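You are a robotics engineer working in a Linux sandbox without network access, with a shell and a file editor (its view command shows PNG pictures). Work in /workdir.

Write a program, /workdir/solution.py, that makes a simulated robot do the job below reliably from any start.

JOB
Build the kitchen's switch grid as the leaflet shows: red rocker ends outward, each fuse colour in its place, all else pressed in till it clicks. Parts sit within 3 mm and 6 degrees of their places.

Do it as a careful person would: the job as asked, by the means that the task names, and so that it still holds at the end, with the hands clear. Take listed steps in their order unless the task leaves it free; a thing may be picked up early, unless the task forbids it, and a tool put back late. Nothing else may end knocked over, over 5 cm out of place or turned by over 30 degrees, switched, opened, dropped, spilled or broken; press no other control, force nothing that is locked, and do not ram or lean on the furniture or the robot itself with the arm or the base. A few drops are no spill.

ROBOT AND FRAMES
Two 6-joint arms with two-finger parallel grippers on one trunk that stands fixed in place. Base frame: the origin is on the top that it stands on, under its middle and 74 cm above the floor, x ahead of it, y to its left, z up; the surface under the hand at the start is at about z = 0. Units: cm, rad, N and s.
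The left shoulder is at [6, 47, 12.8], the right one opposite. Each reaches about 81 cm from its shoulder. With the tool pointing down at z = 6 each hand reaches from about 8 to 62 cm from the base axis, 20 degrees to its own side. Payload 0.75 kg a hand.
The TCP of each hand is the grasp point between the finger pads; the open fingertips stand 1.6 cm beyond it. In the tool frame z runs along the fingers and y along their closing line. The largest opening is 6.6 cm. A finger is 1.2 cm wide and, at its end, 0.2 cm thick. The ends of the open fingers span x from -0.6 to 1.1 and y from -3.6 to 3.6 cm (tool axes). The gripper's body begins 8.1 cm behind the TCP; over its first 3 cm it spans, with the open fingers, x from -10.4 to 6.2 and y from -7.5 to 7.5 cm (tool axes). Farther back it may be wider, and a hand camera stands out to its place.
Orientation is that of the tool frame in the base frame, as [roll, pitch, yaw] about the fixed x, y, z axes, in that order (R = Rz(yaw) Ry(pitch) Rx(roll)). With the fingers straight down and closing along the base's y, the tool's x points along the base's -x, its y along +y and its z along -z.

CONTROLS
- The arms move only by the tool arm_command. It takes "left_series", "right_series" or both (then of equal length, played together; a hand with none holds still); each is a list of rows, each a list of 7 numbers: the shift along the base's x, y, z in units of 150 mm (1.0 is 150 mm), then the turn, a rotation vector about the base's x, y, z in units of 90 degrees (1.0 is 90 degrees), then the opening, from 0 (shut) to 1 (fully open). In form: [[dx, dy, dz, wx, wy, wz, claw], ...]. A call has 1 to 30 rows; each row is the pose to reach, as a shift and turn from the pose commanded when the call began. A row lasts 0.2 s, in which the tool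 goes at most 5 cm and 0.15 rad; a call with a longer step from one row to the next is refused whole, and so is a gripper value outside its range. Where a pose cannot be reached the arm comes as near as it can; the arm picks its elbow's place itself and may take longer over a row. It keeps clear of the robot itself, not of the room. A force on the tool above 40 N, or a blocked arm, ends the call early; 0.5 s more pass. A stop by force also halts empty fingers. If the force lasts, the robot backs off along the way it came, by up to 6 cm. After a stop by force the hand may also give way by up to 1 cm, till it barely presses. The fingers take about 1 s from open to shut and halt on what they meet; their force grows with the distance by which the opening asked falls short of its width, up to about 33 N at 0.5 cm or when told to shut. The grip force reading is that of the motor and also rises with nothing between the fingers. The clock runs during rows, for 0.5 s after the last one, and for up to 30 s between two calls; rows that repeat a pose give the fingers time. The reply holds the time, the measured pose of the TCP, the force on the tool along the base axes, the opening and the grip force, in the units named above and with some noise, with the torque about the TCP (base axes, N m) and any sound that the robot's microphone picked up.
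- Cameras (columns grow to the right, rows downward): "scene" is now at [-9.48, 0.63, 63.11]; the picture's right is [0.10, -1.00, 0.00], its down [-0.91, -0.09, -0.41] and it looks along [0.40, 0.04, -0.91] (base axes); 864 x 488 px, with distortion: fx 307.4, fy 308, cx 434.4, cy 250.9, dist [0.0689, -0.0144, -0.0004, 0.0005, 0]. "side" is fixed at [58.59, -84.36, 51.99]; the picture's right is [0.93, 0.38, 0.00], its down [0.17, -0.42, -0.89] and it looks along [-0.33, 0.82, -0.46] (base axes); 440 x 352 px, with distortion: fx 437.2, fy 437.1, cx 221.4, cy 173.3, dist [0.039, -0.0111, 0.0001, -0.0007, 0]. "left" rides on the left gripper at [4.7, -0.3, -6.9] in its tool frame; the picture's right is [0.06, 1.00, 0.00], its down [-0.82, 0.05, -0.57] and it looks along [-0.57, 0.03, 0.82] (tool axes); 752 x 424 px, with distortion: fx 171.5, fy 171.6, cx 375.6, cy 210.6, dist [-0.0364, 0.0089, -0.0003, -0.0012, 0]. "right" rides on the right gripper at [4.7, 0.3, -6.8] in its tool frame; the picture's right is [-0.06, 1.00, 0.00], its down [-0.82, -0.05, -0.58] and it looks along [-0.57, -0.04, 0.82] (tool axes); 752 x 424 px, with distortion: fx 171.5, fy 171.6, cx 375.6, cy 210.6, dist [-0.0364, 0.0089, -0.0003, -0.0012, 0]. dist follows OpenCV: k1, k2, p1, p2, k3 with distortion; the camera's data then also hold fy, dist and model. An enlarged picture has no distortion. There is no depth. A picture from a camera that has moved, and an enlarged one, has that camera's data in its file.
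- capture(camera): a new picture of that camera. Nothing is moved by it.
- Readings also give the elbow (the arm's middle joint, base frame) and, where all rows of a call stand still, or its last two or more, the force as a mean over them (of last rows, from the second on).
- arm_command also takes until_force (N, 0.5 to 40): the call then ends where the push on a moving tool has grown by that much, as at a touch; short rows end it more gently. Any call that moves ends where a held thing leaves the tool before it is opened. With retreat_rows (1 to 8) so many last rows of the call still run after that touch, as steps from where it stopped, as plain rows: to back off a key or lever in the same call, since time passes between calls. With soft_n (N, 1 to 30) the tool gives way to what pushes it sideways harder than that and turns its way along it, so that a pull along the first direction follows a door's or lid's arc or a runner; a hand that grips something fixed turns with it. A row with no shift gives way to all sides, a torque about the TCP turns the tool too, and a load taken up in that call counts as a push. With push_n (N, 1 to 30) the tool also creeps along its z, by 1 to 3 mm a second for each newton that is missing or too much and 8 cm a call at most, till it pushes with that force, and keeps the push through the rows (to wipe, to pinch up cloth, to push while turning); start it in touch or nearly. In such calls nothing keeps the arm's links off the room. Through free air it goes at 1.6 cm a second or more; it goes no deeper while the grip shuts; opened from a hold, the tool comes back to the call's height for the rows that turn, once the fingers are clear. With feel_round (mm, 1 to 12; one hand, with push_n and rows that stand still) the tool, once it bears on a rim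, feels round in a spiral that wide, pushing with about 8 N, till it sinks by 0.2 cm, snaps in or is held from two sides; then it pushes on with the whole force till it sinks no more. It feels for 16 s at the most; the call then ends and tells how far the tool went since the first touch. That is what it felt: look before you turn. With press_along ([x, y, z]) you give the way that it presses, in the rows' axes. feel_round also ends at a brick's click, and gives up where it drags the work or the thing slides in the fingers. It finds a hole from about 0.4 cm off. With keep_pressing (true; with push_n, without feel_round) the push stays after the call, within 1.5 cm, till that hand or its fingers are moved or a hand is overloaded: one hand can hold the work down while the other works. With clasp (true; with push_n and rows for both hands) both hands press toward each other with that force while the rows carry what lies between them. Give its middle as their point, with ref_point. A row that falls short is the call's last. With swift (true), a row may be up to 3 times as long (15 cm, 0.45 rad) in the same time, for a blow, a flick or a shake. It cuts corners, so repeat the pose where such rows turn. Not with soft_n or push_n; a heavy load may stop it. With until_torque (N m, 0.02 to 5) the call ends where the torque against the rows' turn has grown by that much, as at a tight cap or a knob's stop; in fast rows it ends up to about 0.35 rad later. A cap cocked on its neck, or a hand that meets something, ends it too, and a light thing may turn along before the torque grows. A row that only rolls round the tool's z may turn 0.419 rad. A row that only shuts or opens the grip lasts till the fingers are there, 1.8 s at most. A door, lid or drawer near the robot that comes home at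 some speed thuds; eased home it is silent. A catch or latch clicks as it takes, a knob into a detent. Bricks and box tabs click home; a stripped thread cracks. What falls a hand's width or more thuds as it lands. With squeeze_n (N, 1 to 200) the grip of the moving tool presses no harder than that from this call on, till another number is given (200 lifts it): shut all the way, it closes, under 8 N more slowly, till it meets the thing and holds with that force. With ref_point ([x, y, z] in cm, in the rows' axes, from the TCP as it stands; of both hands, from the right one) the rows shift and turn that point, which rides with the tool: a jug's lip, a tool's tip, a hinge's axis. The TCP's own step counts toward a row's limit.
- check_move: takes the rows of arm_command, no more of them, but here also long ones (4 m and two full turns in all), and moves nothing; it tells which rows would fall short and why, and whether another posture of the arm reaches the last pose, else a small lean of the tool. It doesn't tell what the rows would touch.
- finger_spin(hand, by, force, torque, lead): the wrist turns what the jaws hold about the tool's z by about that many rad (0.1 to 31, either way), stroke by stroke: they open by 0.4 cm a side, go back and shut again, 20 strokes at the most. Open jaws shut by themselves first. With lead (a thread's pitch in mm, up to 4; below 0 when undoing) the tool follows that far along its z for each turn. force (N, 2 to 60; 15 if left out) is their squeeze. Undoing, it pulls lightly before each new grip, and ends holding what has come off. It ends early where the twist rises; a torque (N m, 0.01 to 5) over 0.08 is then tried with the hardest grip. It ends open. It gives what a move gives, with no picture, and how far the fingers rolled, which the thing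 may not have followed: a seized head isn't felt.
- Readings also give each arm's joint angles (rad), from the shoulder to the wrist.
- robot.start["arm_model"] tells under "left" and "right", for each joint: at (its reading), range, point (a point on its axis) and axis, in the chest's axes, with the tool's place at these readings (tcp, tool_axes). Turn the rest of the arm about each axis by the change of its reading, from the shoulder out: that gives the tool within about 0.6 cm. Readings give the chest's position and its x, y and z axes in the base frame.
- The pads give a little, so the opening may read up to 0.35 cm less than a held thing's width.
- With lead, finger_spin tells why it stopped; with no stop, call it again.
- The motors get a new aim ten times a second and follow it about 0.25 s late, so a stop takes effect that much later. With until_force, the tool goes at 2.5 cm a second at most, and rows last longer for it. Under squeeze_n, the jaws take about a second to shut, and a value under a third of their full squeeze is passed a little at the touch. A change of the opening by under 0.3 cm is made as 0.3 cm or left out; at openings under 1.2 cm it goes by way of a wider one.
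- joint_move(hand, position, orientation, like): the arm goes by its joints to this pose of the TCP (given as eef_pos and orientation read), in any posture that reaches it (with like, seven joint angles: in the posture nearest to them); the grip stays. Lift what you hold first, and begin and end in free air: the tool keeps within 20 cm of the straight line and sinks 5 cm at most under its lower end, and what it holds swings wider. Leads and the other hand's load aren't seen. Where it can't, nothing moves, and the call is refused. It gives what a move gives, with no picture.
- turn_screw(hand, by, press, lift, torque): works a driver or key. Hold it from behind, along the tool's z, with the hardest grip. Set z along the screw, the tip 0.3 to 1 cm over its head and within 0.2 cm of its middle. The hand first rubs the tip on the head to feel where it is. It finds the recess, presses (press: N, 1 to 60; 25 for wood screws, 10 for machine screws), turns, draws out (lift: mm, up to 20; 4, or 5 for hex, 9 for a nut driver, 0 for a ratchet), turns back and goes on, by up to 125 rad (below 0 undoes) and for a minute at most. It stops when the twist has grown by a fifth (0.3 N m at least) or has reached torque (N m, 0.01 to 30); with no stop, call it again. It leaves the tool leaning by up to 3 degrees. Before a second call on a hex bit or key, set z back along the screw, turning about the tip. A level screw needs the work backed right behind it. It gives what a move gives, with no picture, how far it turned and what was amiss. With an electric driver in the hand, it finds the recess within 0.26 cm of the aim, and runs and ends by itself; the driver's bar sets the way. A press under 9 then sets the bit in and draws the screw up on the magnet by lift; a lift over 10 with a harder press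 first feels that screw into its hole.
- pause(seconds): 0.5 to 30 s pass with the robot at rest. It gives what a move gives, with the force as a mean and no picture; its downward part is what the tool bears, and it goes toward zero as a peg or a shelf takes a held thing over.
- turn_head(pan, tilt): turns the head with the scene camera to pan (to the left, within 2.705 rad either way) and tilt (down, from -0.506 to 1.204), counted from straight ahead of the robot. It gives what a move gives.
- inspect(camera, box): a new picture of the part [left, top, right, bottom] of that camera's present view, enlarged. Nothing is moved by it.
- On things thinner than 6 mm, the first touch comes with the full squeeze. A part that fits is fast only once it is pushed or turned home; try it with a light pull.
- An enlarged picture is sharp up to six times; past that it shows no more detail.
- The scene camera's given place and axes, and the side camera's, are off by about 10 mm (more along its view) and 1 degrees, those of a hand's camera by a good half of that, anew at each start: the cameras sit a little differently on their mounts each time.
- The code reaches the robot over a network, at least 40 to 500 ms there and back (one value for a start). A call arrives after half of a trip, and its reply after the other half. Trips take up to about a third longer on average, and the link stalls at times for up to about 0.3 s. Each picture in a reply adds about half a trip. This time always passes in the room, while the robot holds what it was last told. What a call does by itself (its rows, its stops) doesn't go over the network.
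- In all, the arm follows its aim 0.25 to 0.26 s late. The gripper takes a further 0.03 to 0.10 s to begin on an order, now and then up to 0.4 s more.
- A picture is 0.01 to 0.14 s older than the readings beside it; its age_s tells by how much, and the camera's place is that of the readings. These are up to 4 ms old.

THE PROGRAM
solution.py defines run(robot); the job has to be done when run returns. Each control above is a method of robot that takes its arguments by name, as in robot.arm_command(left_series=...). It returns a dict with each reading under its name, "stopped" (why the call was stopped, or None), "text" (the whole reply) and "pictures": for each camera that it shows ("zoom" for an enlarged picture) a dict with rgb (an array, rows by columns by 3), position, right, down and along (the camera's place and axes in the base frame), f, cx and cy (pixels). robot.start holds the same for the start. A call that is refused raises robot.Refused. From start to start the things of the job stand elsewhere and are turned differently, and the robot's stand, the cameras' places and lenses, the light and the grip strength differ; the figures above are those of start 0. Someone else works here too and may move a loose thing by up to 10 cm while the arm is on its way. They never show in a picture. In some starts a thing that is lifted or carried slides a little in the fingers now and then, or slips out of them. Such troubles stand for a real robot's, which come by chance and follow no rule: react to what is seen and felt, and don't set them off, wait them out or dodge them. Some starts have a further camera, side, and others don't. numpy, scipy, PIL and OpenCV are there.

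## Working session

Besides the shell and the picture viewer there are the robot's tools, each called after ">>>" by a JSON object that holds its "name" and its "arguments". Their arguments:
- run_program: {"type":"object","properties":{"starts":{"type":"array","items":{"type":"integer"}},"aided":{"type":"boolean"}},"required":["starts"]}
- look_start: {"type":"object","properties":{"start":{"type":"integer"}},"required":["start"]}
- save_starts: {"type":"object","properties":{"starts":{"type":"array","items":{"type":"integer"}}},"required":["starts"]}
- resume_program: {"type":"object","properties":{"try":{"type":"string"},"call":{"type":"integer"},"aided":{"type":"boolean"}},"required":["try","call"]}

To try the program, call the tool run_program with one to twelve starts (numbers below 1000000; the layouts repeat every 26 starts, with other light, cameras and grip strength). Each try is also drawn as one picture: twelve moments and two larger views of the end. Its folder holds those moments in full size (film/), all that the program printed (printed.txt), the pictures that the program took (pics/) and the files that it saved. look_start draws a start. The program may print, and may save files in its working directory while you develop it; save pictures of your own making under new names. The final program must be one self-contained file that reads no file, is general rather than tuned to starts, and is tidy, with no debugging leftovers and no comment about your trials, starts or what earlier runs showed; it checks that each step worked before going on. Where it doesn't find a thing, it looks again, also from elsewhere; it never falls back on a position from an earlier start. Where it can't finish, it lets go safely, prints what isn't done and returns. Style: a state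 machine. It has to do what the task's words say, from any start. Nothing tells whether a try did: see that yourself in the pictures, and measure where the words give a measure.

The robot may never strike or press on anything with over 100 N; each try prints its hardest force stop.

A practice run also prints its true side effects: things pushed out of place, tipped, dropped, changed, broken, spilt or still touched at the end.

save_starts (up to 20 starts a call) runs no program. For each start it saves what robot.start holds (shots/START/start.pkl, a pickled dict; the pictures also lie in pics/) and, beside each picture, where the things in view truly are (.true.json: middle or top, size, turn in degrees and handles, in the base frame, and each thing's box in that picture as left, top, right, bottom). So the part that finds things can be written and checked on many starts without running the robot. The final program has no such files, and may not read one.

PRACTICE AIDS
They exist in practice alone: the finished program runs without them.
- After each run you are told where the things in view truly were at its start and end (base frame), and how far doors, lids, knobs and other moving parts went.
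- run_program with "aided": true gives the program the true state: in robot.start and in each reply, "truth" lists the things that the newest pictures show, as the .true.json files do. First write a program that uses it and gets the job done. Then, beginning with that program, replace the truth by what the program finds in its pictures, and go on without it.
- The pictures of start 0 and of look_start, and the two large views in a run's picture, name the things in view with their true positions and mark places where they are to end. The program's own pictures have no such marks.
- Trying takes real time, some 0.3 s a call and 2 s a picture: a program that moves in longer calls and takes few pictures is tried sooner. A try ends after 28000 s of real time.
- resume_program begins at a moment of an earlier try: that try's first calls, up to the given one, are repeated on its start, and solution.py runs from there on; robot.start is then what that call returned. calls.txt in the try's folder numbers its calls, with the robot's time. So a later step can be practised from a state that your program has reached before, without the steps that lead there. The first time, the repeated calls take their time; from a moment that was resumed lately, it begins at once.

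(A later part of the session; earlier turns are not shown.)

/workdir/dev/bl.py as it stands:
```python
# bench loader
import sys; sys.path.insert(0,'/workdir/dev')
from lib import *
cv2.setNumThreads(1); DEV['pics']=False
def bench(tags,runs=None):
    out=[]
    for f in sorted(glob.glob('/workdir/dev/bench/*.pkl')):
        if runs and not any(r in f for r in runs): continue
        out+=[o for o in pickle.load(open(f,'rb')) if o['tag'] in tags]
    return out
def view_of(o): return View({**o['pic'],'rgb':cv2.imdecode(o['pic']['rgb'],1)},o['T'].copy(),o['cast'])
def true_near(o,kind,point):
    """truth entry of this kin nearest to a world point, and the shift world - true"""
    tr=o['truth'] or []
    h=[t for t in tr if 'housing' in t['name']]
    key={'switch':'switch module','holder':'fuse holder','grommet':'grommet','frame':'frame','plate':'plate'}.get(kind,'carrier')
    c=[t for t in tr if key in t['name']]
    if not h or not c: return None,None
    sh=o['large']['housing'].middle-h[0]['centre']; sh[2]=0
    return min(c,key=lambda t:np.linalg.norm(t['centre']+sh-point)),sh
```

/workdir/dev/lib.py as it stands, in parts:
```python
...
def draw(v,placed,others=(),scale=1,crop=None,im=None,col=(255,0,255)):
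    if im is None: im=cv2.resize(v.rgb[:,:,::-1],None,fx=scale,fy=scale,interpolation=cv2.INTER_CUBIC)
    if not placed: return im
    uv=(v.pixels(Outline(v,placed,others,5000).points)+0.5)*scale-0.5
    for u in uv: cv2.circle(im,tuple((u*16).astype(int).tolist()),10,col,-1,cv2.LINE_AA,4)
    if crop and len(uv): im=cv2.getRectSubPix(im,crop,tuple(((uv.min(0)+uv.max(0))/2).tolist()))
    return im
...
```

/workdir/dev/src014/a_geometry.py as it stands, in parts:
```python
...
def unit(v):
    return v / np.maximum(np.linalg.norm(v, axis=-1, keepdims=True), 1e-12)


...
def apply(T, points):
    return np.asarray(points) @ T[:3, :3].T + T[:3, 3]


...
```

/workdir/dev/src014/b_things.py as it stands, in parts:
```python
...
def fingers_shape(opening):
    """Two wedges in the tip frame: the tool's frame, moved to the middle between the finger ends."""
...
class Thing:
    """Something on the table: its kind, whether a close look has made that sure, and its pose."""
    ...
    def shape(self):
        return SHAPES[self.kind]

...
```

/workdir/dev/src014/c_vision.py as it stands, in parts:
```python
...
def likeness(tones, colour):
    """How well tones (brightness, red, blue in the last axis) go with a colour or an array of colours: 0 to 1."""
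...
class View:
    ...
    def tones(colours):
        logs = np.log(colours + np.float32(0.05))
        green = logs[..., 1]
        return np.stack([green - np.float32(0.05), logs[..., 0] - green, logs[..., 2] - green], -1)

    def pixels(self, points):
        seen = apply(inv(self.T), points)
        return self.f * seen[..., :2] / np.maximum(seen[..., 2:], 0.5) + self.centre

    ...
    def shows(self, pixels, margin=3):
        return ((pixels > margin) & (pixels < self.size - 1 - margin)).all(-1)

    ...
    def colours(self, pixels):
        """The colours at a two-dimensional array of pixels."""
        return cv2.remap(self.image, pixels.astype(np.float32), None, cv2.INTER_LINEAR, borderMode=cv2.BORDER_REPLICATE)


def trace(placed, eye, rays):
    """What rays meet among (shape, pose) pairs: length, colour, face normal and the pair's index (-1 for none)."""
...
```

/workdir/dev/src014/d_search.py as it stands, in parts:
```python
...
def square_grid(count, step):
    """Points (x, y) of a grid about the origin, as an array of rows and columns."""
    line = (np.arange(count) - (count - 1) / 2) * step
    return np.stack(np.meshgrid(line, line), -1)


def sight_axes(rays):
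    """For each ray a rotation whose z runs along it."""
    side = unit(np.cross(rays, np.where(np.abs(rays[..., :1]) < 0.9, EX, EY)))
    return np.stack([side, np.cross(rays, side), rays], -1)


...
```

```bash
cd /workdir; grep -E "fuse|plate" /tmp/b.txt | cut -c1-170 | head -70; cat > dev/h2.py <<'E'
from bl import *
want=[a.split(':') for a in sys.argv[2:]]
B=bench([sys.argv[1]]); ims=[]
for r,c in want:
    o=[o for o in B if o['run'].endswith(r) and o['call']==int(c)][0]
    v=view_of(o); tip=o['tip']; sh=o['held'].shape; T0=tip@o['held0']
    others=[(fingers_shape(round(o['width'],2)),tip),*o['large'].values(),*o['seated'],*o['loose']]
    c=v.pixels(apply(T0,sh.middle)); s=3
    a=draw(v,[],scale=s); b=draw(v,[(sh,T0)],others,scale=s)
    cc=tuple(((c+0.5)*s).tolist())
    ims.append(np.vstack([cv2.getRectSubPix(x,(420,460),cc) for x in (a,b)]))
cv2.imwrite('/workdir/v/a.png',np.hstack(ims))
E
cd dev; python h2.py hold 54:756 54:819 54:960 54:1082
```

```text
58  369 black fuse s13 z11.4 hs0.53 n402 tilt  1 |  2.0  0.8  0.2 t 0.6 0.00 |  0.5  0.8  0.5 t 0.9 0.46 |  0.6  0.8  0.1 t 0.8 0.44 |  0.4  0.8  0.8 t 0.9 0.46
58  371 black fuse s13 z9.8 hs0.46 n367 tilt  1 |  1.6  0.1  0.4 t 0.8 0.00 |  1.0  0.1  0.6 t 1.1 0.47 |  1.1  0.1  0.5 t 0.9 0.46 |  0.9  0.1  0.8 t 1.4 0.47
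58  373 black fuse s15 z9.2 hs0.48 n351 tilt  2 |  2.0  0.6  0.2 t 2.2 0.00 |  0.8  0.6  0.6 t 3.0 0.46 |  0.9  0.6  0.3 t 2.8 0.44 |  0.8  0.6  0.7 t 3.0 0.45
58  413 red fuse   s 7 z11.3 hs0.55 n241 tilt  0 | -0.7  0.4  1.3 t 0.1 0.00 |  0.1  0.4  2.0 t 0.1 0.27 |  0.1  0.4  1.6 t 0.0 0.24 | -0.0  0.4  2.4 t 0.2 0.27
58  415 red fuse   s 7 z9.9 hs0.49 n232 tilt  1 | -1.2  0.6  1.0 t 0.3 0.00 | -0.3  0.6  2.0 t 0.7 0.30 | -0.3  0.6  1.6 t 0.4 0.27 | -0.3  0.6  2.1 t 0.7 0.30
58  453 brown fuse s 0 z12.0 hs0.60 n215 tilt  1 |  0.6  0.3  0.9 t 0.7 0.00 |  0.2  0.3  1.4 t 1.2 0.34 |  0.3  0.3  1.2 t 1.2 0.33 |  0.1  0.3  1.6 t 1.2 0.35
58  455 brown fuse s 0 z9.8 hs0.58 n188 tilt  1 |  0.3  0.6  1.4 t 0.5 0.00 | -0.0  0.7  1.4 t 0.4 0.37 | -0.0  0.7  1.3 t 0.4 0.36 | -0.0  0.7  1.4 t 0.4 0.37
58  457 brown fuse s 0 z9.6 hs0.58 n188 tilt  1 |  0.4  0.4  1.4 t 0.4 0.00 |  0.1  0.4  1.5 t 0.4 0.33 |  0.1  0.4  1.4 t 0.4 0.33 |  0.0  0.4  1.6 t 0.5 0.33
58  474 brown fuse s14 z11.2 hs0.50 n292 tilt  0 |  0.0  0.2  1.6 t 0.6 0.00 |  0.1  0.4  2.1 t 0.4 0.29 |  0.1  0.4  1.9 t 0.5 0.28 |  0.0  0.4  2.3 t 0.5 0.29
58  476 brown fuse s13 z9.4 hs0.43 n256 tilt  1 |  0.7  0.2  1.1 t 0.6 0.00 |  0.8  0.4  1.1 t 0.3 0.25 |  0.8  0.3  1.1 t 0.5 0.24 |  0.8  0.4  1.1 t 0.3 0.24
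58  478 brown fuse s13 z9.5 hs0.45 n261 tilt  0 |  0.2 -0.1  0.5 t 1.2 0.00 |  0.3  0.1  0.2 t 1.1 0.21 |  0.3  0.1  0.4 t 1.1 0.22 |  0.3  0.2  0.0 t 1.1 0.21
58  520 red fuse   s 6 z10.3 hs0.49 n226 tilt  1 | -0.1 -0.2 -1.1 t 0.6 0.00 |  0.7 -0.3 -0.7 t 0.4 0.24 |  0.5 -0.3 -0.9 t 0.7 0.22 |  0.7 -0.3 -0.6 t 0.5 0.24
58  522 red fuse   s 6 z10.8 hs0.50 n225 tilt  1 | -0.2  0.3 -0.9 t 0.9 0.00 |  0.5  0.1 -0.3 t 0.4 0.29 |  0.5  0.2 -0.6 t 0.7 0.26 |  0.4  0.0 -0.1 t 0.3 0.30
58  524 red fuse   s 6 z9.5 hs0.48 n222 tilt  1 | -0.4  0.5 -0.9 t 0.7 0.00 |  0.4  0.3 -0.3 t 0.8 0.19 |  0.3  0.4 -0.6 t 0.7 0.17 |  0.4  0.3 -0.2 t 0.9 0.19
58  568 red fuse   s 7 z11.5 hs0.52 n218 tilt  1 | -0.2  0.4  0.6 t 1.0 0.00 |  0.3  0.2  1.2 t 1.4 0.24 |  0.3  0.3  0.9 t 1.2 0.22 |  0.2  0.2  1.4 t 1.4 0.25
58  570 red fuse   s 6 z9.9 hs0.47 n214 tilt  1 | -0.6  0.3  0.1 t 0.8 0.00 | -0.0  0.1  0.4 t 0.7 0.24 | -0.0  0.2  0.3 t 0.8 0.23 | -0.0  0.1  0.5 t 0.7 0.24
58  579 red fuse   s 7 z12.6 hs0.51 n221 tilt 10 |  1.3 -0.6  9.1 t 1.0 0.00 |  0.9 -0.5  9.0 t 1.0 0.04 |  0.9 -0.6  9.0 t 1.1 0.04 |  0.9 -0.5  8.9 t 0.9 0.05
58  593 red fuse   s 7 z11.8 hs0.50 n225 tilt  1 | -1.2  0.5  1.0 t 1.0 0.00 | -0.7  0.4  1.6 t 1.2 0.31 | -0.6  0.4  1.3 t 1.0 0.29 | -0.7  0.4  1.7 t 1.2 0.32
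58  595 red fuse   s 6 z9.4 hs0.47 n213 tilt  1 | -1.2  0.1 -0.5 t 0.6 0.00 | -0.6 -0.0 -0.3 t 0.6 0.21 | -0.7  0.0 -0.3 t 0.7 0.21 | -0.7 -0.0 -0.2 t 0.6 0.21
58  597 red fuse   s 7 z9.4 hs0.44 n198 tilt  1 | -1.1 -0.1  0.8 t 1.0 0.00 | -0.6 -0.2  1.0 t 1.0 0.20 | -0.7 -0.2  1.0 t 1.0 0.22 | -0.2 -0.3  1.2 t 1.1 0.20
58  621 red fuse   s 6 z10.9 hs0.50 n226 tilt  1 | -2.4  0.3  4.8 t 0.7 0.00 | -1.1  0.4  4.7 t 0.8 0.32 | -1.2  0.4  5.0 t 0.7 0.31 | -1.0  0.4  4.5 t 0.8 0.33
58  623 red fuse   s 6 z9.7 hs0.49 n217 tilt  1 | -3.2  0.3  4.1 t 0.9 0.00 | -2.0  0.4  4.2 t 0.8 0.26 | -2.1  0.4  4.4 t 0.9 0.24 | -1.9  0.4  4.0 t 0.6 0.26
64  537 brown fuse s 0 z10.2 hs0.59 n245 tilt  1 |  0.4 -0.6  0.3 t 0.9 0.00 | -0.1 -0.7  0.2 t 0.7 0.25 | -0.1 -0.7  0.1 t 0.7 0.24 | -0.1 -0.7  0.2 t 0.7 0.25
64  539 brown fuse s 1 z9.2 hs0.52 n248 tilt  1 |  1.0 -0.1  0.6 t 1.4 0.00 |  0.7 -0.2  0.6 t 0.7 0.18 |  0.6 -0.2  0.4 t 1.2 0.18 |  0.6 -0.1  0.7 t 0.7 0.18
64  558 red fuse   s 0 z11.4 hs0.57 n315 tilt  0 |  0.1  0.0 -2.8 t 0.5 0.00 |  0.9 -0.0 -2.5 t 0.7 0.19 |  0.9 -0.0 -2.5 t 0.7 0.19 |  1.0 -0.0 -2.4 t 0.9 0.20
64  560 red fuse   s 4 z10.5 hs0.54 n308 tilt  4 |  0.2 -0.0 -2.9 t 4.1 0.00 |  1.0 -0.0 -2.6 t 3.9 0.20 |  1.0 -0.0 -2.6 t 3.9 0.19 |  1.0 -0.1 -2.6 t 3.9 0.20
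64  562 red fuse   s 1 z10.2 hs0.52 n301 tilt  1 |  0.2 -0.3 -2.8 t 1.3 0.00 |  0.9 -0.4 -2.4 t 1.2 0.20 |  0.9 -0.4 -2.5 t 1.2 0.20 |  0.9 -0.4 -2.3 t 1.2 0.20
64  587 red fuse   s 0 z11.7 hs0.25 n305 tilt  1 | -0.1 -4.1 -0.2 t 0.9 0.00 |  0.6 -4.1  0.0 t 0.9 0.21 |  0.5 -4.1 -0.0 t 0.9 0.20 |  0.6 -4.1 -0.1 t 0.9 0.21
64  589 red fuse   s 0 z9.4 hs0.24 n294 tilt  0 | -0.9 -3.7 -0.3 t 0.3 0.00 | -0.2 -3.7 -0.1 t 0.5 0.21 | -0.2 -3.7 -0.1 t 0.4 0.21 |  0.6 -3.6  0.4 t 1.5 0.20
64  591 red fuse   s 3 z9.4 hs0.25 n283 tilt  3 | -0.6 -0.8  0.1 t 3.3 0.00 |  0.0 -0.8  0.3 t 3.4 0.18 | -0.0 -0.8  0.3 t 3.3 0.18 |  0.1 -0.8  0.8 t 4.2 0.21
64  603 red fuse   s 0 z11.7 hs0.59 n310 tilt  1 | -0.1  0.9  0.4 t 0.9 0.00 |  0.7  1.0  1.1 t 0.9 0.20 |  0.3  0.9  0.5 t 0.9 0.17 |  0.6  1.0  1.3 t 0.9 0.19
64  605 red fuse   s 0 z9.4 hs0.49 n308 tilt  0 | -0.0  0.6 -0.2 t 0.4 0.00 |  0.3  0.6 -0.1 t 0.5 0.16 |  0.2  0.6 -0.2 t 0.4 0.16 |  0.3  0.6 -0.0 t 0.6 0.17
64  617 red fuse   s 0 z10.7 hs0.54 n294 tilt  0 | -1.0  0.8  0.4 t 0.5 0.00 | -0.0  0.8  1.4 t 0.1 0.24 | -0.2  0.8  0.6 t 0.8 0.22 | -0.2  0.8  1.7 t 0.2 0.22
64  619 red fuse   s 2 z9.4 hs0.49 n290 tilt  3 | -1.0  0.3  0.0 t 2.4 0.00 | -0.2  0.3  0.3 t 2.2 0.16 | -0.3  0.3  0.2 t 2.1 0.16 | -0.2  0.3  0.3 t 2.2 0.17
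64  631 red fuse   s 0 z11.5 hs0.55 n312 tilt  1 |  0.2  1.1 -0.2 t 0.6 0.00 |  0.5  1.0 -0.1 t 0.6 0.22 |  0.5  1.0 -0.1 t 0.6 0.22 |  0.5  1.0 -0.2 t 0.6 0.22
64  633 red fuse   s 0 z9.8 hs0.54 n312 tilt  0 |  0.3  0.8 -0.1 t 0.2 0.00 |  0.9  0.8  0.4 t 0.3 0.22 |  0.8  0.8  0.1 t 0.3 0.21 |  0.9  0.8  0.7 t 0.4 0.23
64  648 black fuse s 0 z11.1 hs0.56 n204 tilt  1 |  1.5  0.3 -0.7 t 0.5 0.00 |  1.4  0.4  0.6 t 0.9 0.49 |  1.7  0.4 -0.1 t 1.0 0.46 |  1.2  0.4  1.2 t 0.9 0.50
64  650 black fuse s 0 z9.4 hs0.54 n194 tilt  0 |  1.0 -0.4 -0.6 t 0.3 0.00 |  1.0 -0.3  0.5 t 0.4 0.45 |  1.1 -0.3 -0.0 t 0.3 0.41 |  0.8 -0.3  1.0 t 0.4 0.46
64  720 brown fuse s35 z10.2 hs0.53 n203 tilt  1 |  1.8  0.9 -1.2 t 0.5 0.00 |  2.0  0.9 -1.1 t 0.5 0.15 |  2.0  0.9 -1.1 t 0.5 0.14 |  2.0  0.9 -1.1 t 0.5 0.15
64  734 brown fuse s 0 z11.0 hs0.52 n375 tilt  0 |  0.5  1.1  1.5 t 0.3 0.00 |  0.8  1.1  1.8 t 0.5 0.30 |  0.7  1.1  1.6 t 0.3 0.30 |  0.8  1.1  2.0 t 0.7 0.31
64  736 brown fuse s 0 z9.8 hs0.51 n365 tilt  1 |  0.2  0.4  0.8 t 0.9 0.00 |  0.4  0.4  1.3 t 0.5 0.27 |  0.3  0.4  0.9 t 0.6 0.24 |  0.3  0.3  1.2 t 0.5 0.25
64  738 brown fuse s 1 z9.4 hs0.47 n356 tilt  2 | -0.2  0.6  1.2 t 1.7 0.00 |  0.1  0.5  1.7 t 2.5 0.20 |  0.2  0.5  1.5 t 2.1 0.19 |  0.1  0.5  1.8 t 2.7 0.20
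64  750 brown fuse s 0 z11.6 hs0.54 n372 tilt  1 | -0.0  0.6  0.9 t 0.9 0.00 |  0.5  0.6  1.3 t 0.9 0.29 |  0.5  0.6  1.1 t 1.0 0.29 |  0.5  0.6  1.7 t 0.9 0.30
64  752 brown fuse s 0 z9.8 hs0.51 n353 tilt  1 | -0.5  0.2  0.1 t 0.3 0.00 |  0.5  0.3  0.7 t 0.4 0.27 |  0.3  0.2  0.5 t 0.5 0.26 |  0.5  0.3  0.7 t 0.3 0.27
64  817 brown fuse s27 z12.1 hs0.51 n206 tilt  5 | -1.4 -0.3  4.9 t 0.7 0.00 | -0.9 -0.3  5.3 t 0.8 0.26 | -0.9 -0.3  5.2 t 0.8 0.27 | -0.9 -0.3  5.3 t 0.8 0.26
64  819 brown fuse s26 z10.0 hs0.49 n220 tilt  6 | -1.9 -0.4  3.8 t 1.2 0.00 | -1.4 -0.4  4.1 t 1.3 0.18 | -1.4 -0.4  4.0 t 1.2 0.17 | -1.4 -0.4  4.3 t 1.3 0.19
64  821 brown fuse s21 z9.7 hs0.49 n213 tilt 11 | -1.7  0.2  3.8 t 6.6 0.00 | -1.1  0.2  4.3 t 6.7 0.26 | -1.1  0.2  4.1 t 6.7 0.26 | -1.1  0.3  4.6 t 6.8 0.27
64  854 brown fuse s 0 z10.8 hs0.52 n238 tilt  0 |  0.2 -0.1  0.1 t 0.7 0.00 |  0.1 -0.2  0.3 t 0.3 0.22 |  0.0 -0.2  0.1 t 0.4 0.21 |  0.1 -0.2  0.4 t 0.5 0.22
64  866 brown fuse s 1 z10.7 hs0.55 n246 tilt  1 |  0.3  0.7 -2.5 t 1.0 0.00 |  0.3  0.6 -2.2 t 0.6 0.20 |  0.3  0.6 -2.5 t 0.9 0.20 |  0.3  0.6 -2.0 t 0.7 0.21
64  868 brown fuse s 0 z9.2 hs0.48 n237 tilt  0 |  0.2  0.0 -2.4 t 0.3 0.00 |  0.3 -0.0 -2.1 t 0.4 0.19 |  0.3 -0.0 -2.2 t 0.3 0.19 |  0.3 -0.0 -2.0 t 0.4 0.19
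64  880 brown fuse s 0 z10.8 hs0.54 n242 tilt  0 | -0.8  0.6  0.7 t 0.5 0.00 | -0.2  0.6  1.0 t 0.1 0.26 | -0.3  0.6  0.9 t 0.5 0.25 | -0.2  0.6  1.1 t 0.1 0.26
64  882 brown fuse s 0 z9.5 hs0.48 n232 tilt  1 | -0.9  0.9  0.0 t 1.0 0.00 | -0.2  1.0  0.3 t 1.3 0.24 | -0.2  0.9  0.2 t 1.4 0.24 | -0.1  1.0  0.3 t 1.3 0.25
64  884 brown fuse s 0 z9.4 hs0.49 n235 tilt  1 | -0.7  0.4  0.7 t 0.7 0.00 | -0.1  0.3  1.1 t 0.4 0.21 | -0.1  0.3  0.9 t 0.5 0.22 | -0.1  0.3  1.3 t 0.3 0.21
```

View /workdir/v/a.png

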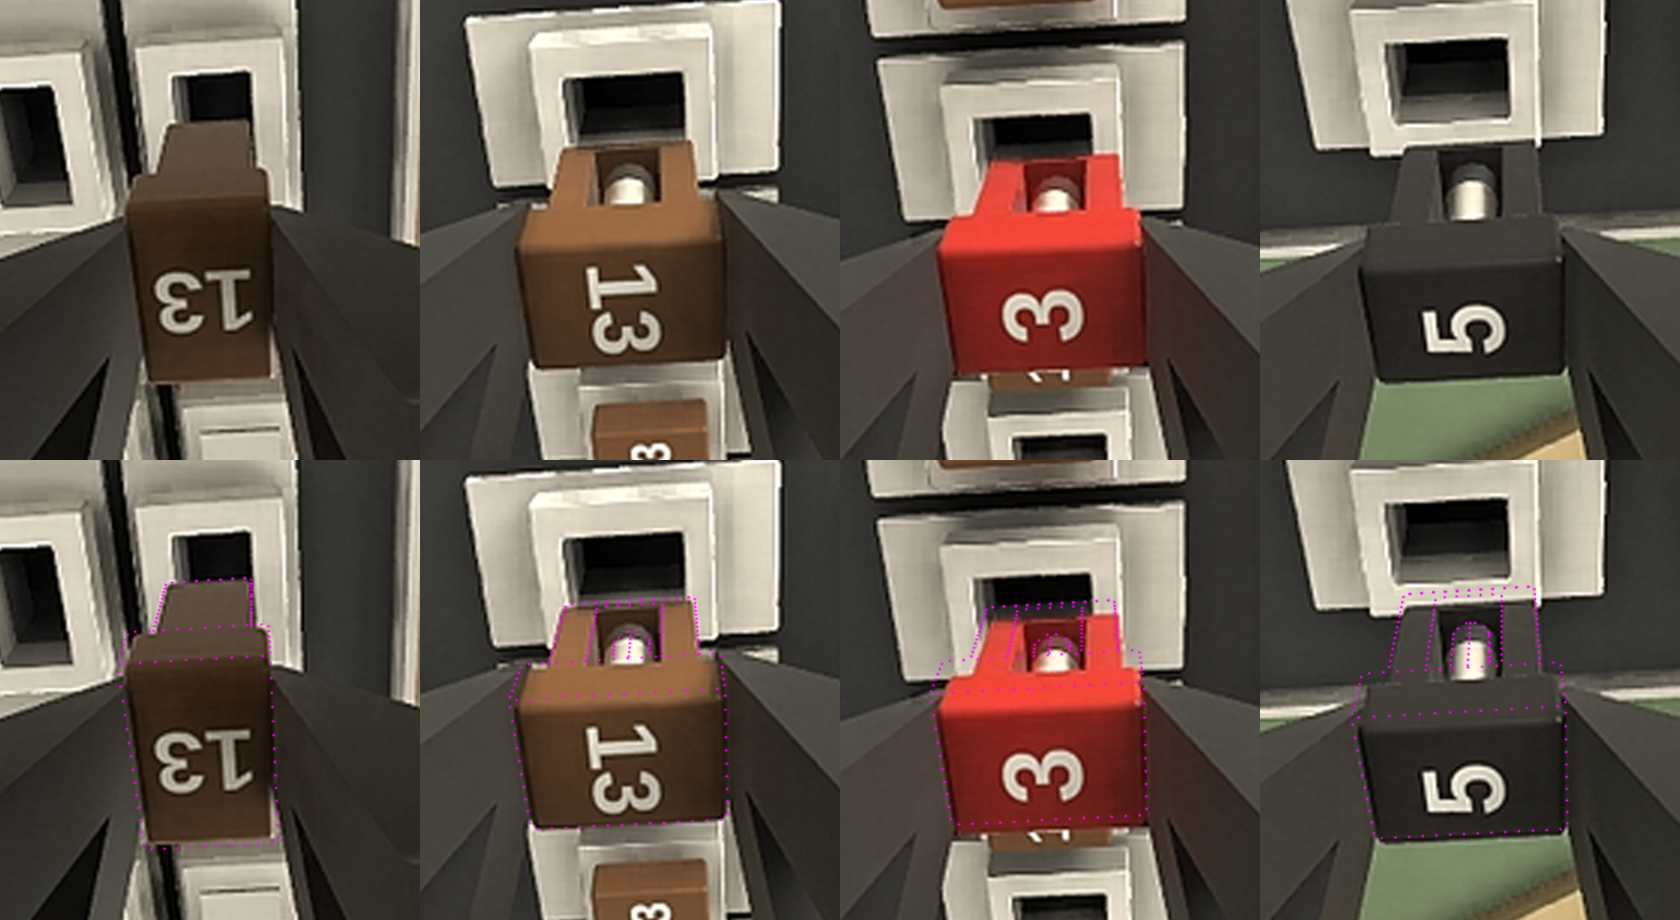

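```bash
cd /workdir; cat > dev/h3.py <<'E'
from bl import *
B=bench(['hold']); n=collections.Counter(); out=collections.defaultdict(list)
for o in B:
    key=(o['run'],o['pick']); n[key]+=1
    if n[key]>1: continue
    v=view_of(o); tip=o['tip']; T0=tip@o['held0']; th=Thing(o['held'].kind,T0)
    others=[(fingers_shape(round(o['width'],2)),tip)]
    eye=v.T[:3,3]; pts=th.middle+square_grid(60,2*th.shape.radius/60).reshape(-1,2)@sight_axes(unit(th.middle-eye))[:,:2].T
    (l,c,nn,_),(b,_,_,_)=(trace(p,eye,unit(pts-eye)) for p in ([th],others))
    px=v.pixels(pts); tones=v.tones(v.colours(px[None])[0])
    for col in set(c[(l<b)&v.shows(px)]):
        m=(c==col)&(l<b)&v.shows(px)
        if m.sum()>30: out[o['run'][-2:],col].append(np.r_[np.median(tones[m],0),np.percentile(tones[m][:,0],[15,85]),likeness(tones[m],col).mean()])
names='MAT WOOD WHITE GREY SILVER SLATE BLACK RED BROWN GOLD HOLE METAL'.split()
for k in sorted(out,key=lambda k:(k[1],k[0])):
    a=np.array(out[k]); print(names[k[1]],k[0],len(a),'light,red,blue,l15,l85,like',a.mean(0).round(2),'sd',a.std(0).round(2)[:3],'pal',PALETTE[k[1]][:6])
E
cd dev; OMP_NUM_THREADS=1 python h3.py
```

```text
WHITE 54 29 light,red,blue,l15,l85,like [ 0.11 -0.01 -0.01 -0.19  0.26  0.85] sd [0.15 0.   0.01] pal [ 0.    -0.01   0.035  0.05  -0.15   1.   ]
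WHITE 58 13 light,red,blue,l15,l85,like [ 0.06 -0.   -0.01 -0.23  0.2   0.87] sd [0.15 0.01 0.02] pal [ 0.    -0.01   0.035  0.05  -0.15   1.   ]
WHITE 60 6 light,red,blue,l15,l85,like [ 0.1  -0.   -0.   -0.2   0.25  0.86] sd [0.18 0.01 0.01] pal [ 0.    -0.01   0.035  0.05  -0.15   1.   ]
WHITE 64 21 light,red,blue,l15,l85,like [ 0.02  0.   -0.01 -0.25  0.19  0.84] sd [0.17 0.   0.02] pal [ 0.    -0.01   0.035  0.05  -0.15   1.   ]
GREY 54 27 light,red,blue,l15,l85,like [-0.38 -0.02  0.02 -0.61 -0.25  0.87] sd [0.28 0.03 0.05] pal [-0.02   0.04   0.045  0.06  -0.85   0.2  ]
GREY 58 13 light,red,blue,l15,l85,like [-0.42 -0.02  0.02 -0.5  -0.28  0.88] sd [0.2  0.03 0.03] pal [-0.02   0.04   0.045  0.06  -0.85   0.2  ]
GREY 60 6 light,red,blue,l15,l85,like [-0.4  -0.03  0.05 -0.6  -0.27  0.93] sd [0.18 0.01 0.01] pal [-0.02   0.04   0.045  0.06  -0.85   0.2  ]
GREY 64 18 light,red,blue,l15,l85,like [-0.4  -0.02  0.02 -0.47 -0.25  0.89] sd [0.3  0.02 0.03] pal [-0.02   0.04   0.045  0.06  -0.85   0.2  ]
SILVER 54 1 light,red,blue,l15,l85,like [ 0.13 -0.    0.02 -0.03  0.21  0.97] sd [0. 0. 0.] pal [ 0.     0.     0.035  0.05  -0.5    0.6  ]
SILVER 58 2 light,red,blue,l15,l85,like [ 0.04 -0.01  0.01 -0.06  0.11  0.96] sd [0.02 0.   0.  ] pal [ 0.     0.     0.035  0.05  -0.5    0.6  ]
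SLATE 54 1 light,red,blue,l15,l85,like [-0.79 -0.03  0.04 -0.93 -0.56  0.91] sd [0. 0. 0.] pal [-0.01  0.03  0.05  0.08 -2.   -0.45]
SLATE 58 1 light,red,blue,l15,l85,like [-0.89 -0.03  0.05 -1.06 -0.79  0.99] sd [0. 0. 0.] pal [-0.01  0.03  0.05  0.08 -2.   -0.45]
SLATE 60 5 light,red,blue,l15,l85,like [-0.92 -0.03  0.06 -1.18 -0.84  0.97] sd [0.02 0.   0.  ] pal [-0.01  0.03  0.05  0.08 -2.   -0.45]
SLATE 64 1 light,red,blue,l15,l85,like [-0.83 -0.02  0.05 -1.05 -0.7   0.99] sd [0. 0. 0.] pal [-0.01  0.03  0.05  0.08 -2.   -0.45]
BLACK 54 3 light,red,blue,l15,l85,like [-1.4   0.01 -0.01 -1.66 -1.08  0.95] sd [0.3  0.01 0.01] pal [ 0.02  -0.03   0.06   0.085 -3.    -0.65 ]
BLACK 58 4 light,red,blue,l15,l85,like [-1.59  0.01 -0.02 -1.84 -1.08  0.94] sd [0.24 0.01 0.01] pal [ 0.02  -0.03   0.06   0.085 -3.    -0.65 ]
BLACK 60 2 light,red,blue,l15,l85,like [-1.59  0.    0.   -1.89 -1.11  0.98] sd [0.04 0.   0.  ] pal [ 0.02  -0.03   0.06   0.085 -3.    -0.65 ]
BLACK 64 3 light,red,blue,l15,l85,like [-1.23 -0.    0.01 -1.59 -0.75  0.9 ] sd [0.25 0.01 0.01] pal [ 0.02  -0.03   0.06   0.085 -3.    -0.65 ]
RED 54 24 light,red,blue,l15,l85,like [-1.09  1.11 -0.11 -1.2  -0.54  0.83] sd [0.17 0.08 0.03] pal [ 1.15 -0.1   0.3   0.15 -2.   -0.3 ]
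RED 58 13 light,red,blue,l15,l85,like [-1.13  0.94 -0.11 -1.3  -0.67  0.74] sd [0.28 0.24 0.05] pal [ 1.15 -0.1   0.3   0.15 -2.   -0.3 ]
RED 60 5 light,red,blue,l15,l85,like [-0.95  0.91 -0.11 -1.08 -0.41  0.66] sd [0.47 0.28 0.08] pal [ 1.15 -0.1   0.3   0.15 -2.   -0.3 ]
RED 64 20 light,red,blue,l15,l85,like [-0.97  0.97 -0.07 -1.23 -0.34  0.73] sd [0.26 0.27 0.05] pal [ 1.15 -0.1   0.3   0.15 -2.   -0.3 ]
BROWN 54 4 light,red,blue,l15,l85,like [-0.77  0.27 -0.26 -1.14 -0.32  0.72] sd [0.24 0.02 0.02] pal [ 0.305 -0.31   0.055  0.115 -1.5   -0.2  ]
BROWN 58 2 light,red,blue,l15,l85,like [-1.    0.27 -0.27 -1.19 -0.68  0.75] sd [0.02 0.01 0.02] pal [ 0.305 -0.31   0.055  0.115 -1.5   -0.2  ]
BROWN 64 13 light,red,blue,l15,l85,like [-0.83  0.25 -0.22 -1.19 -0.37  0.64] sd [0.15 0.02 0.03] pal [ 0.305 -0.31   0.055  0.115 -1.5   -0.2  ]
GOLD 54 7 light,red,blue,l15,l85,like [-0.54  0.16 -0.66 -0.73 -0.38  0.67] sd [0.28 0.03 0.15] pal [ 0.25 -0.85  0.13  0.3  -0.9   0.4 ]
GOLD 58 5 light,red,blue,l15,l85,like [-0.61  0.13 -0.52 -0.7  -0.43  0.6 ] sd [0.17 0.06 0.2 ] pal [ 0.25 -0.85  0.13  0.3  -0.9   0.4 ]
GOLD 60 3 light,red,blue,l15,l85,like [-0.3   0.12 -0.56 -0.39 -0.27  0.65] sd [0.16 0.04 0.27] pal [ 0.25 -0.85  0.13  0.3  -0.9   0.4 ]
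GOLD 64 6 light,red,blue,l15,l85,like [-0.58  0.14 -0.63 -0.72 -0.48  0.68] sd [0.14 0.05 0.18] pal [ 0.25 -0.85  0.13  0.3  -0.9   0.4 ]
HOLE 54 5 light,red,blue,l15,l85,like [-1.57  0.01 -0.02 -2.01 -0.52  0.94] sd [0.24 0.01 0.02] pal [ 0.05 -0.08  0.15  0.2  -3.   -0.2 ]
HOLE 58 4 light,red,blue,l15,l85,like [-1.2   0.01 -0.02 -1.6  -0.68  1.  ] sd [0.28 0.01 0.01] pal [ 0.05 -0.08  0.15  0.2  -3.   -0.2 ]
HOLE 64 4 light,red,blue,l15,l85,like [-1.62 -0.03  0.02 -2.13 -0.82  0.96] sd [0.05 0.01 0.01] pal [ 0.05 -0.08  0.15  0.2  -3.   -0.2 ]
METAL 54 4 light,red,blue,l15,l85,like [ 0.16  0.04 -0.01 -0.44  0.49  0.85] sd [0.25 0.02 0.01] pal [ 0.03 -0.03  0.12  0.12 -1.    0.7 ]
METAL 58 7 light,red,blue,l15,l85,like [-0.48  0.16 -0.05 -0.96 -0.24  0.7 ] sd [0.06 0.08 0.01] pal [ 0.03 -0.03  0.12  0.12 -1.    0.7 ]
METAL 64 3 light,red,blue,l15,l85,like [-0.62  0.03 -0.04 -0.81 -0.42  0.97] sd [0.16 0.01 0.01] pal [ 0.03 -0.03  0.12  0.12 -1.    0.7 ]
```

```bash
cd /workdir/dev; python h2.py hold 54:982 54:1041 58:621 64:817; python tr.py 014_start54 975 1000 | cut -c1-200
```

```text
975 check_seat inspect
976 choose/approach r n2 [28.1, -2.9, 12.27] slant 1 F[-4, -7, -2] w3.18 g0  
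977  inspect
978 grasp r n2 [28.28, -2.76, 11.47] slant 4 F[-4, -8, -1] w3.18 g0  
979  r n1 [28.14, -2.72, 9.62] slant 4 F[1, 1, 2] w3.18 g0  
980  r n2 [28.19, -2.75, 9.54] slant 4 F[1, 0, 6] w1.89 g33    | carrier [27.8, -3.1, 6.8] y-119 t2  | module [23.7, 2.3, 6.0] y61 t1  | holder [29.1, -0.7, 5.8] y-119 t0
981 line_up r n4 [28.04, -2.81, 13.52] slant 1 F[2, 3, 1] w1.89 g33    | carrier [26.3, -5.6, 6.8] y61 t0  | carrier [27.7, -3.1, 10.8] y-119 t4  | grommet [24.0, -3.4, 2.2] y135 t0  | grommet [27.3, 
982  inspect
983  r n1 [28.04, -2.96, 12.35] slant 4 F[-3, -7, -3] w1.89 g33    | carrier [27.7, -3.4, 9.7] y-119 t0
984  inspect
985 insert r n1 [28.02, -2.79, 11.56] slant 4 F[3, 8, 1] w1.89 g33    | carrier [27.7, -3.2, 8.9] y-119 t0
986 push_home r n4 [27.98, -2.78, 9.47] slant 4 F[1, 2, 14] w1.89 g34    | housing [25.7, -0.5, 3.4] y61 t0  | carrier [26.3, -5.7, 6.8] y61 t0  | carrier [27.7, -3.2, 6.8] y-120 t0  | carrier [29.1, 
987  r n1 [27.98, -2.77, 9.47] slant 4 F[0, -4, 15] w1.89 g33  
988  r n2 [27.98, -2.76, 9.46] slant 4 F[-3, -4, 24] w1.89 g33  
989  r n2 [27.98, -2.75, 9.45] slant 4 F[2, 1, 38] w1.89 g33  
990  r n5 [28.14, -2.83, 12.11] slant 5 F[0, 0, -3] w2.59 g0  
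991 check_seat inspect
992 press r n2 [27.84, -2.96, 12.47] slant 1 F[4, 8, 1] w0.00 g26  
993  r n1 [27.85, -2.94, 11.49] slant 1 F[2, 5, 1] w0.00 g25  
994  r n3 [27.8, -3.17, 10.45] slant 1 F[0, -1, 16] w0.00 g26  
995  r n1 [27.8, -3.14, 10.45] slant 1 F[-1, -4, 24] w0.00 g26  
996  r n2 [27.8, -3.13, 10.44] slant 1 F[-2, -5, 33] w0.00 g26    | holder [26.3, -5.6, 5.8] y60 t0
997  r n1 [27.8, -3.13, 10.44] slant 1 F[-3, -5, 36] w0.00 g26  
998  r n3 [27.78, -3.19, 12.93] slant 1 F[-1, 1, -3] w3.99 g0    | carrier [27.7, -3.2, 6.8] y-119 t0  | module [25.1, 4.7, 6.0] y61 t0
999 check_seat inspect
1000 choose/approach r n2 [27.96, -3.0, 12.34] slant 1 F[2, 4, 0] w3.18 g0  
```

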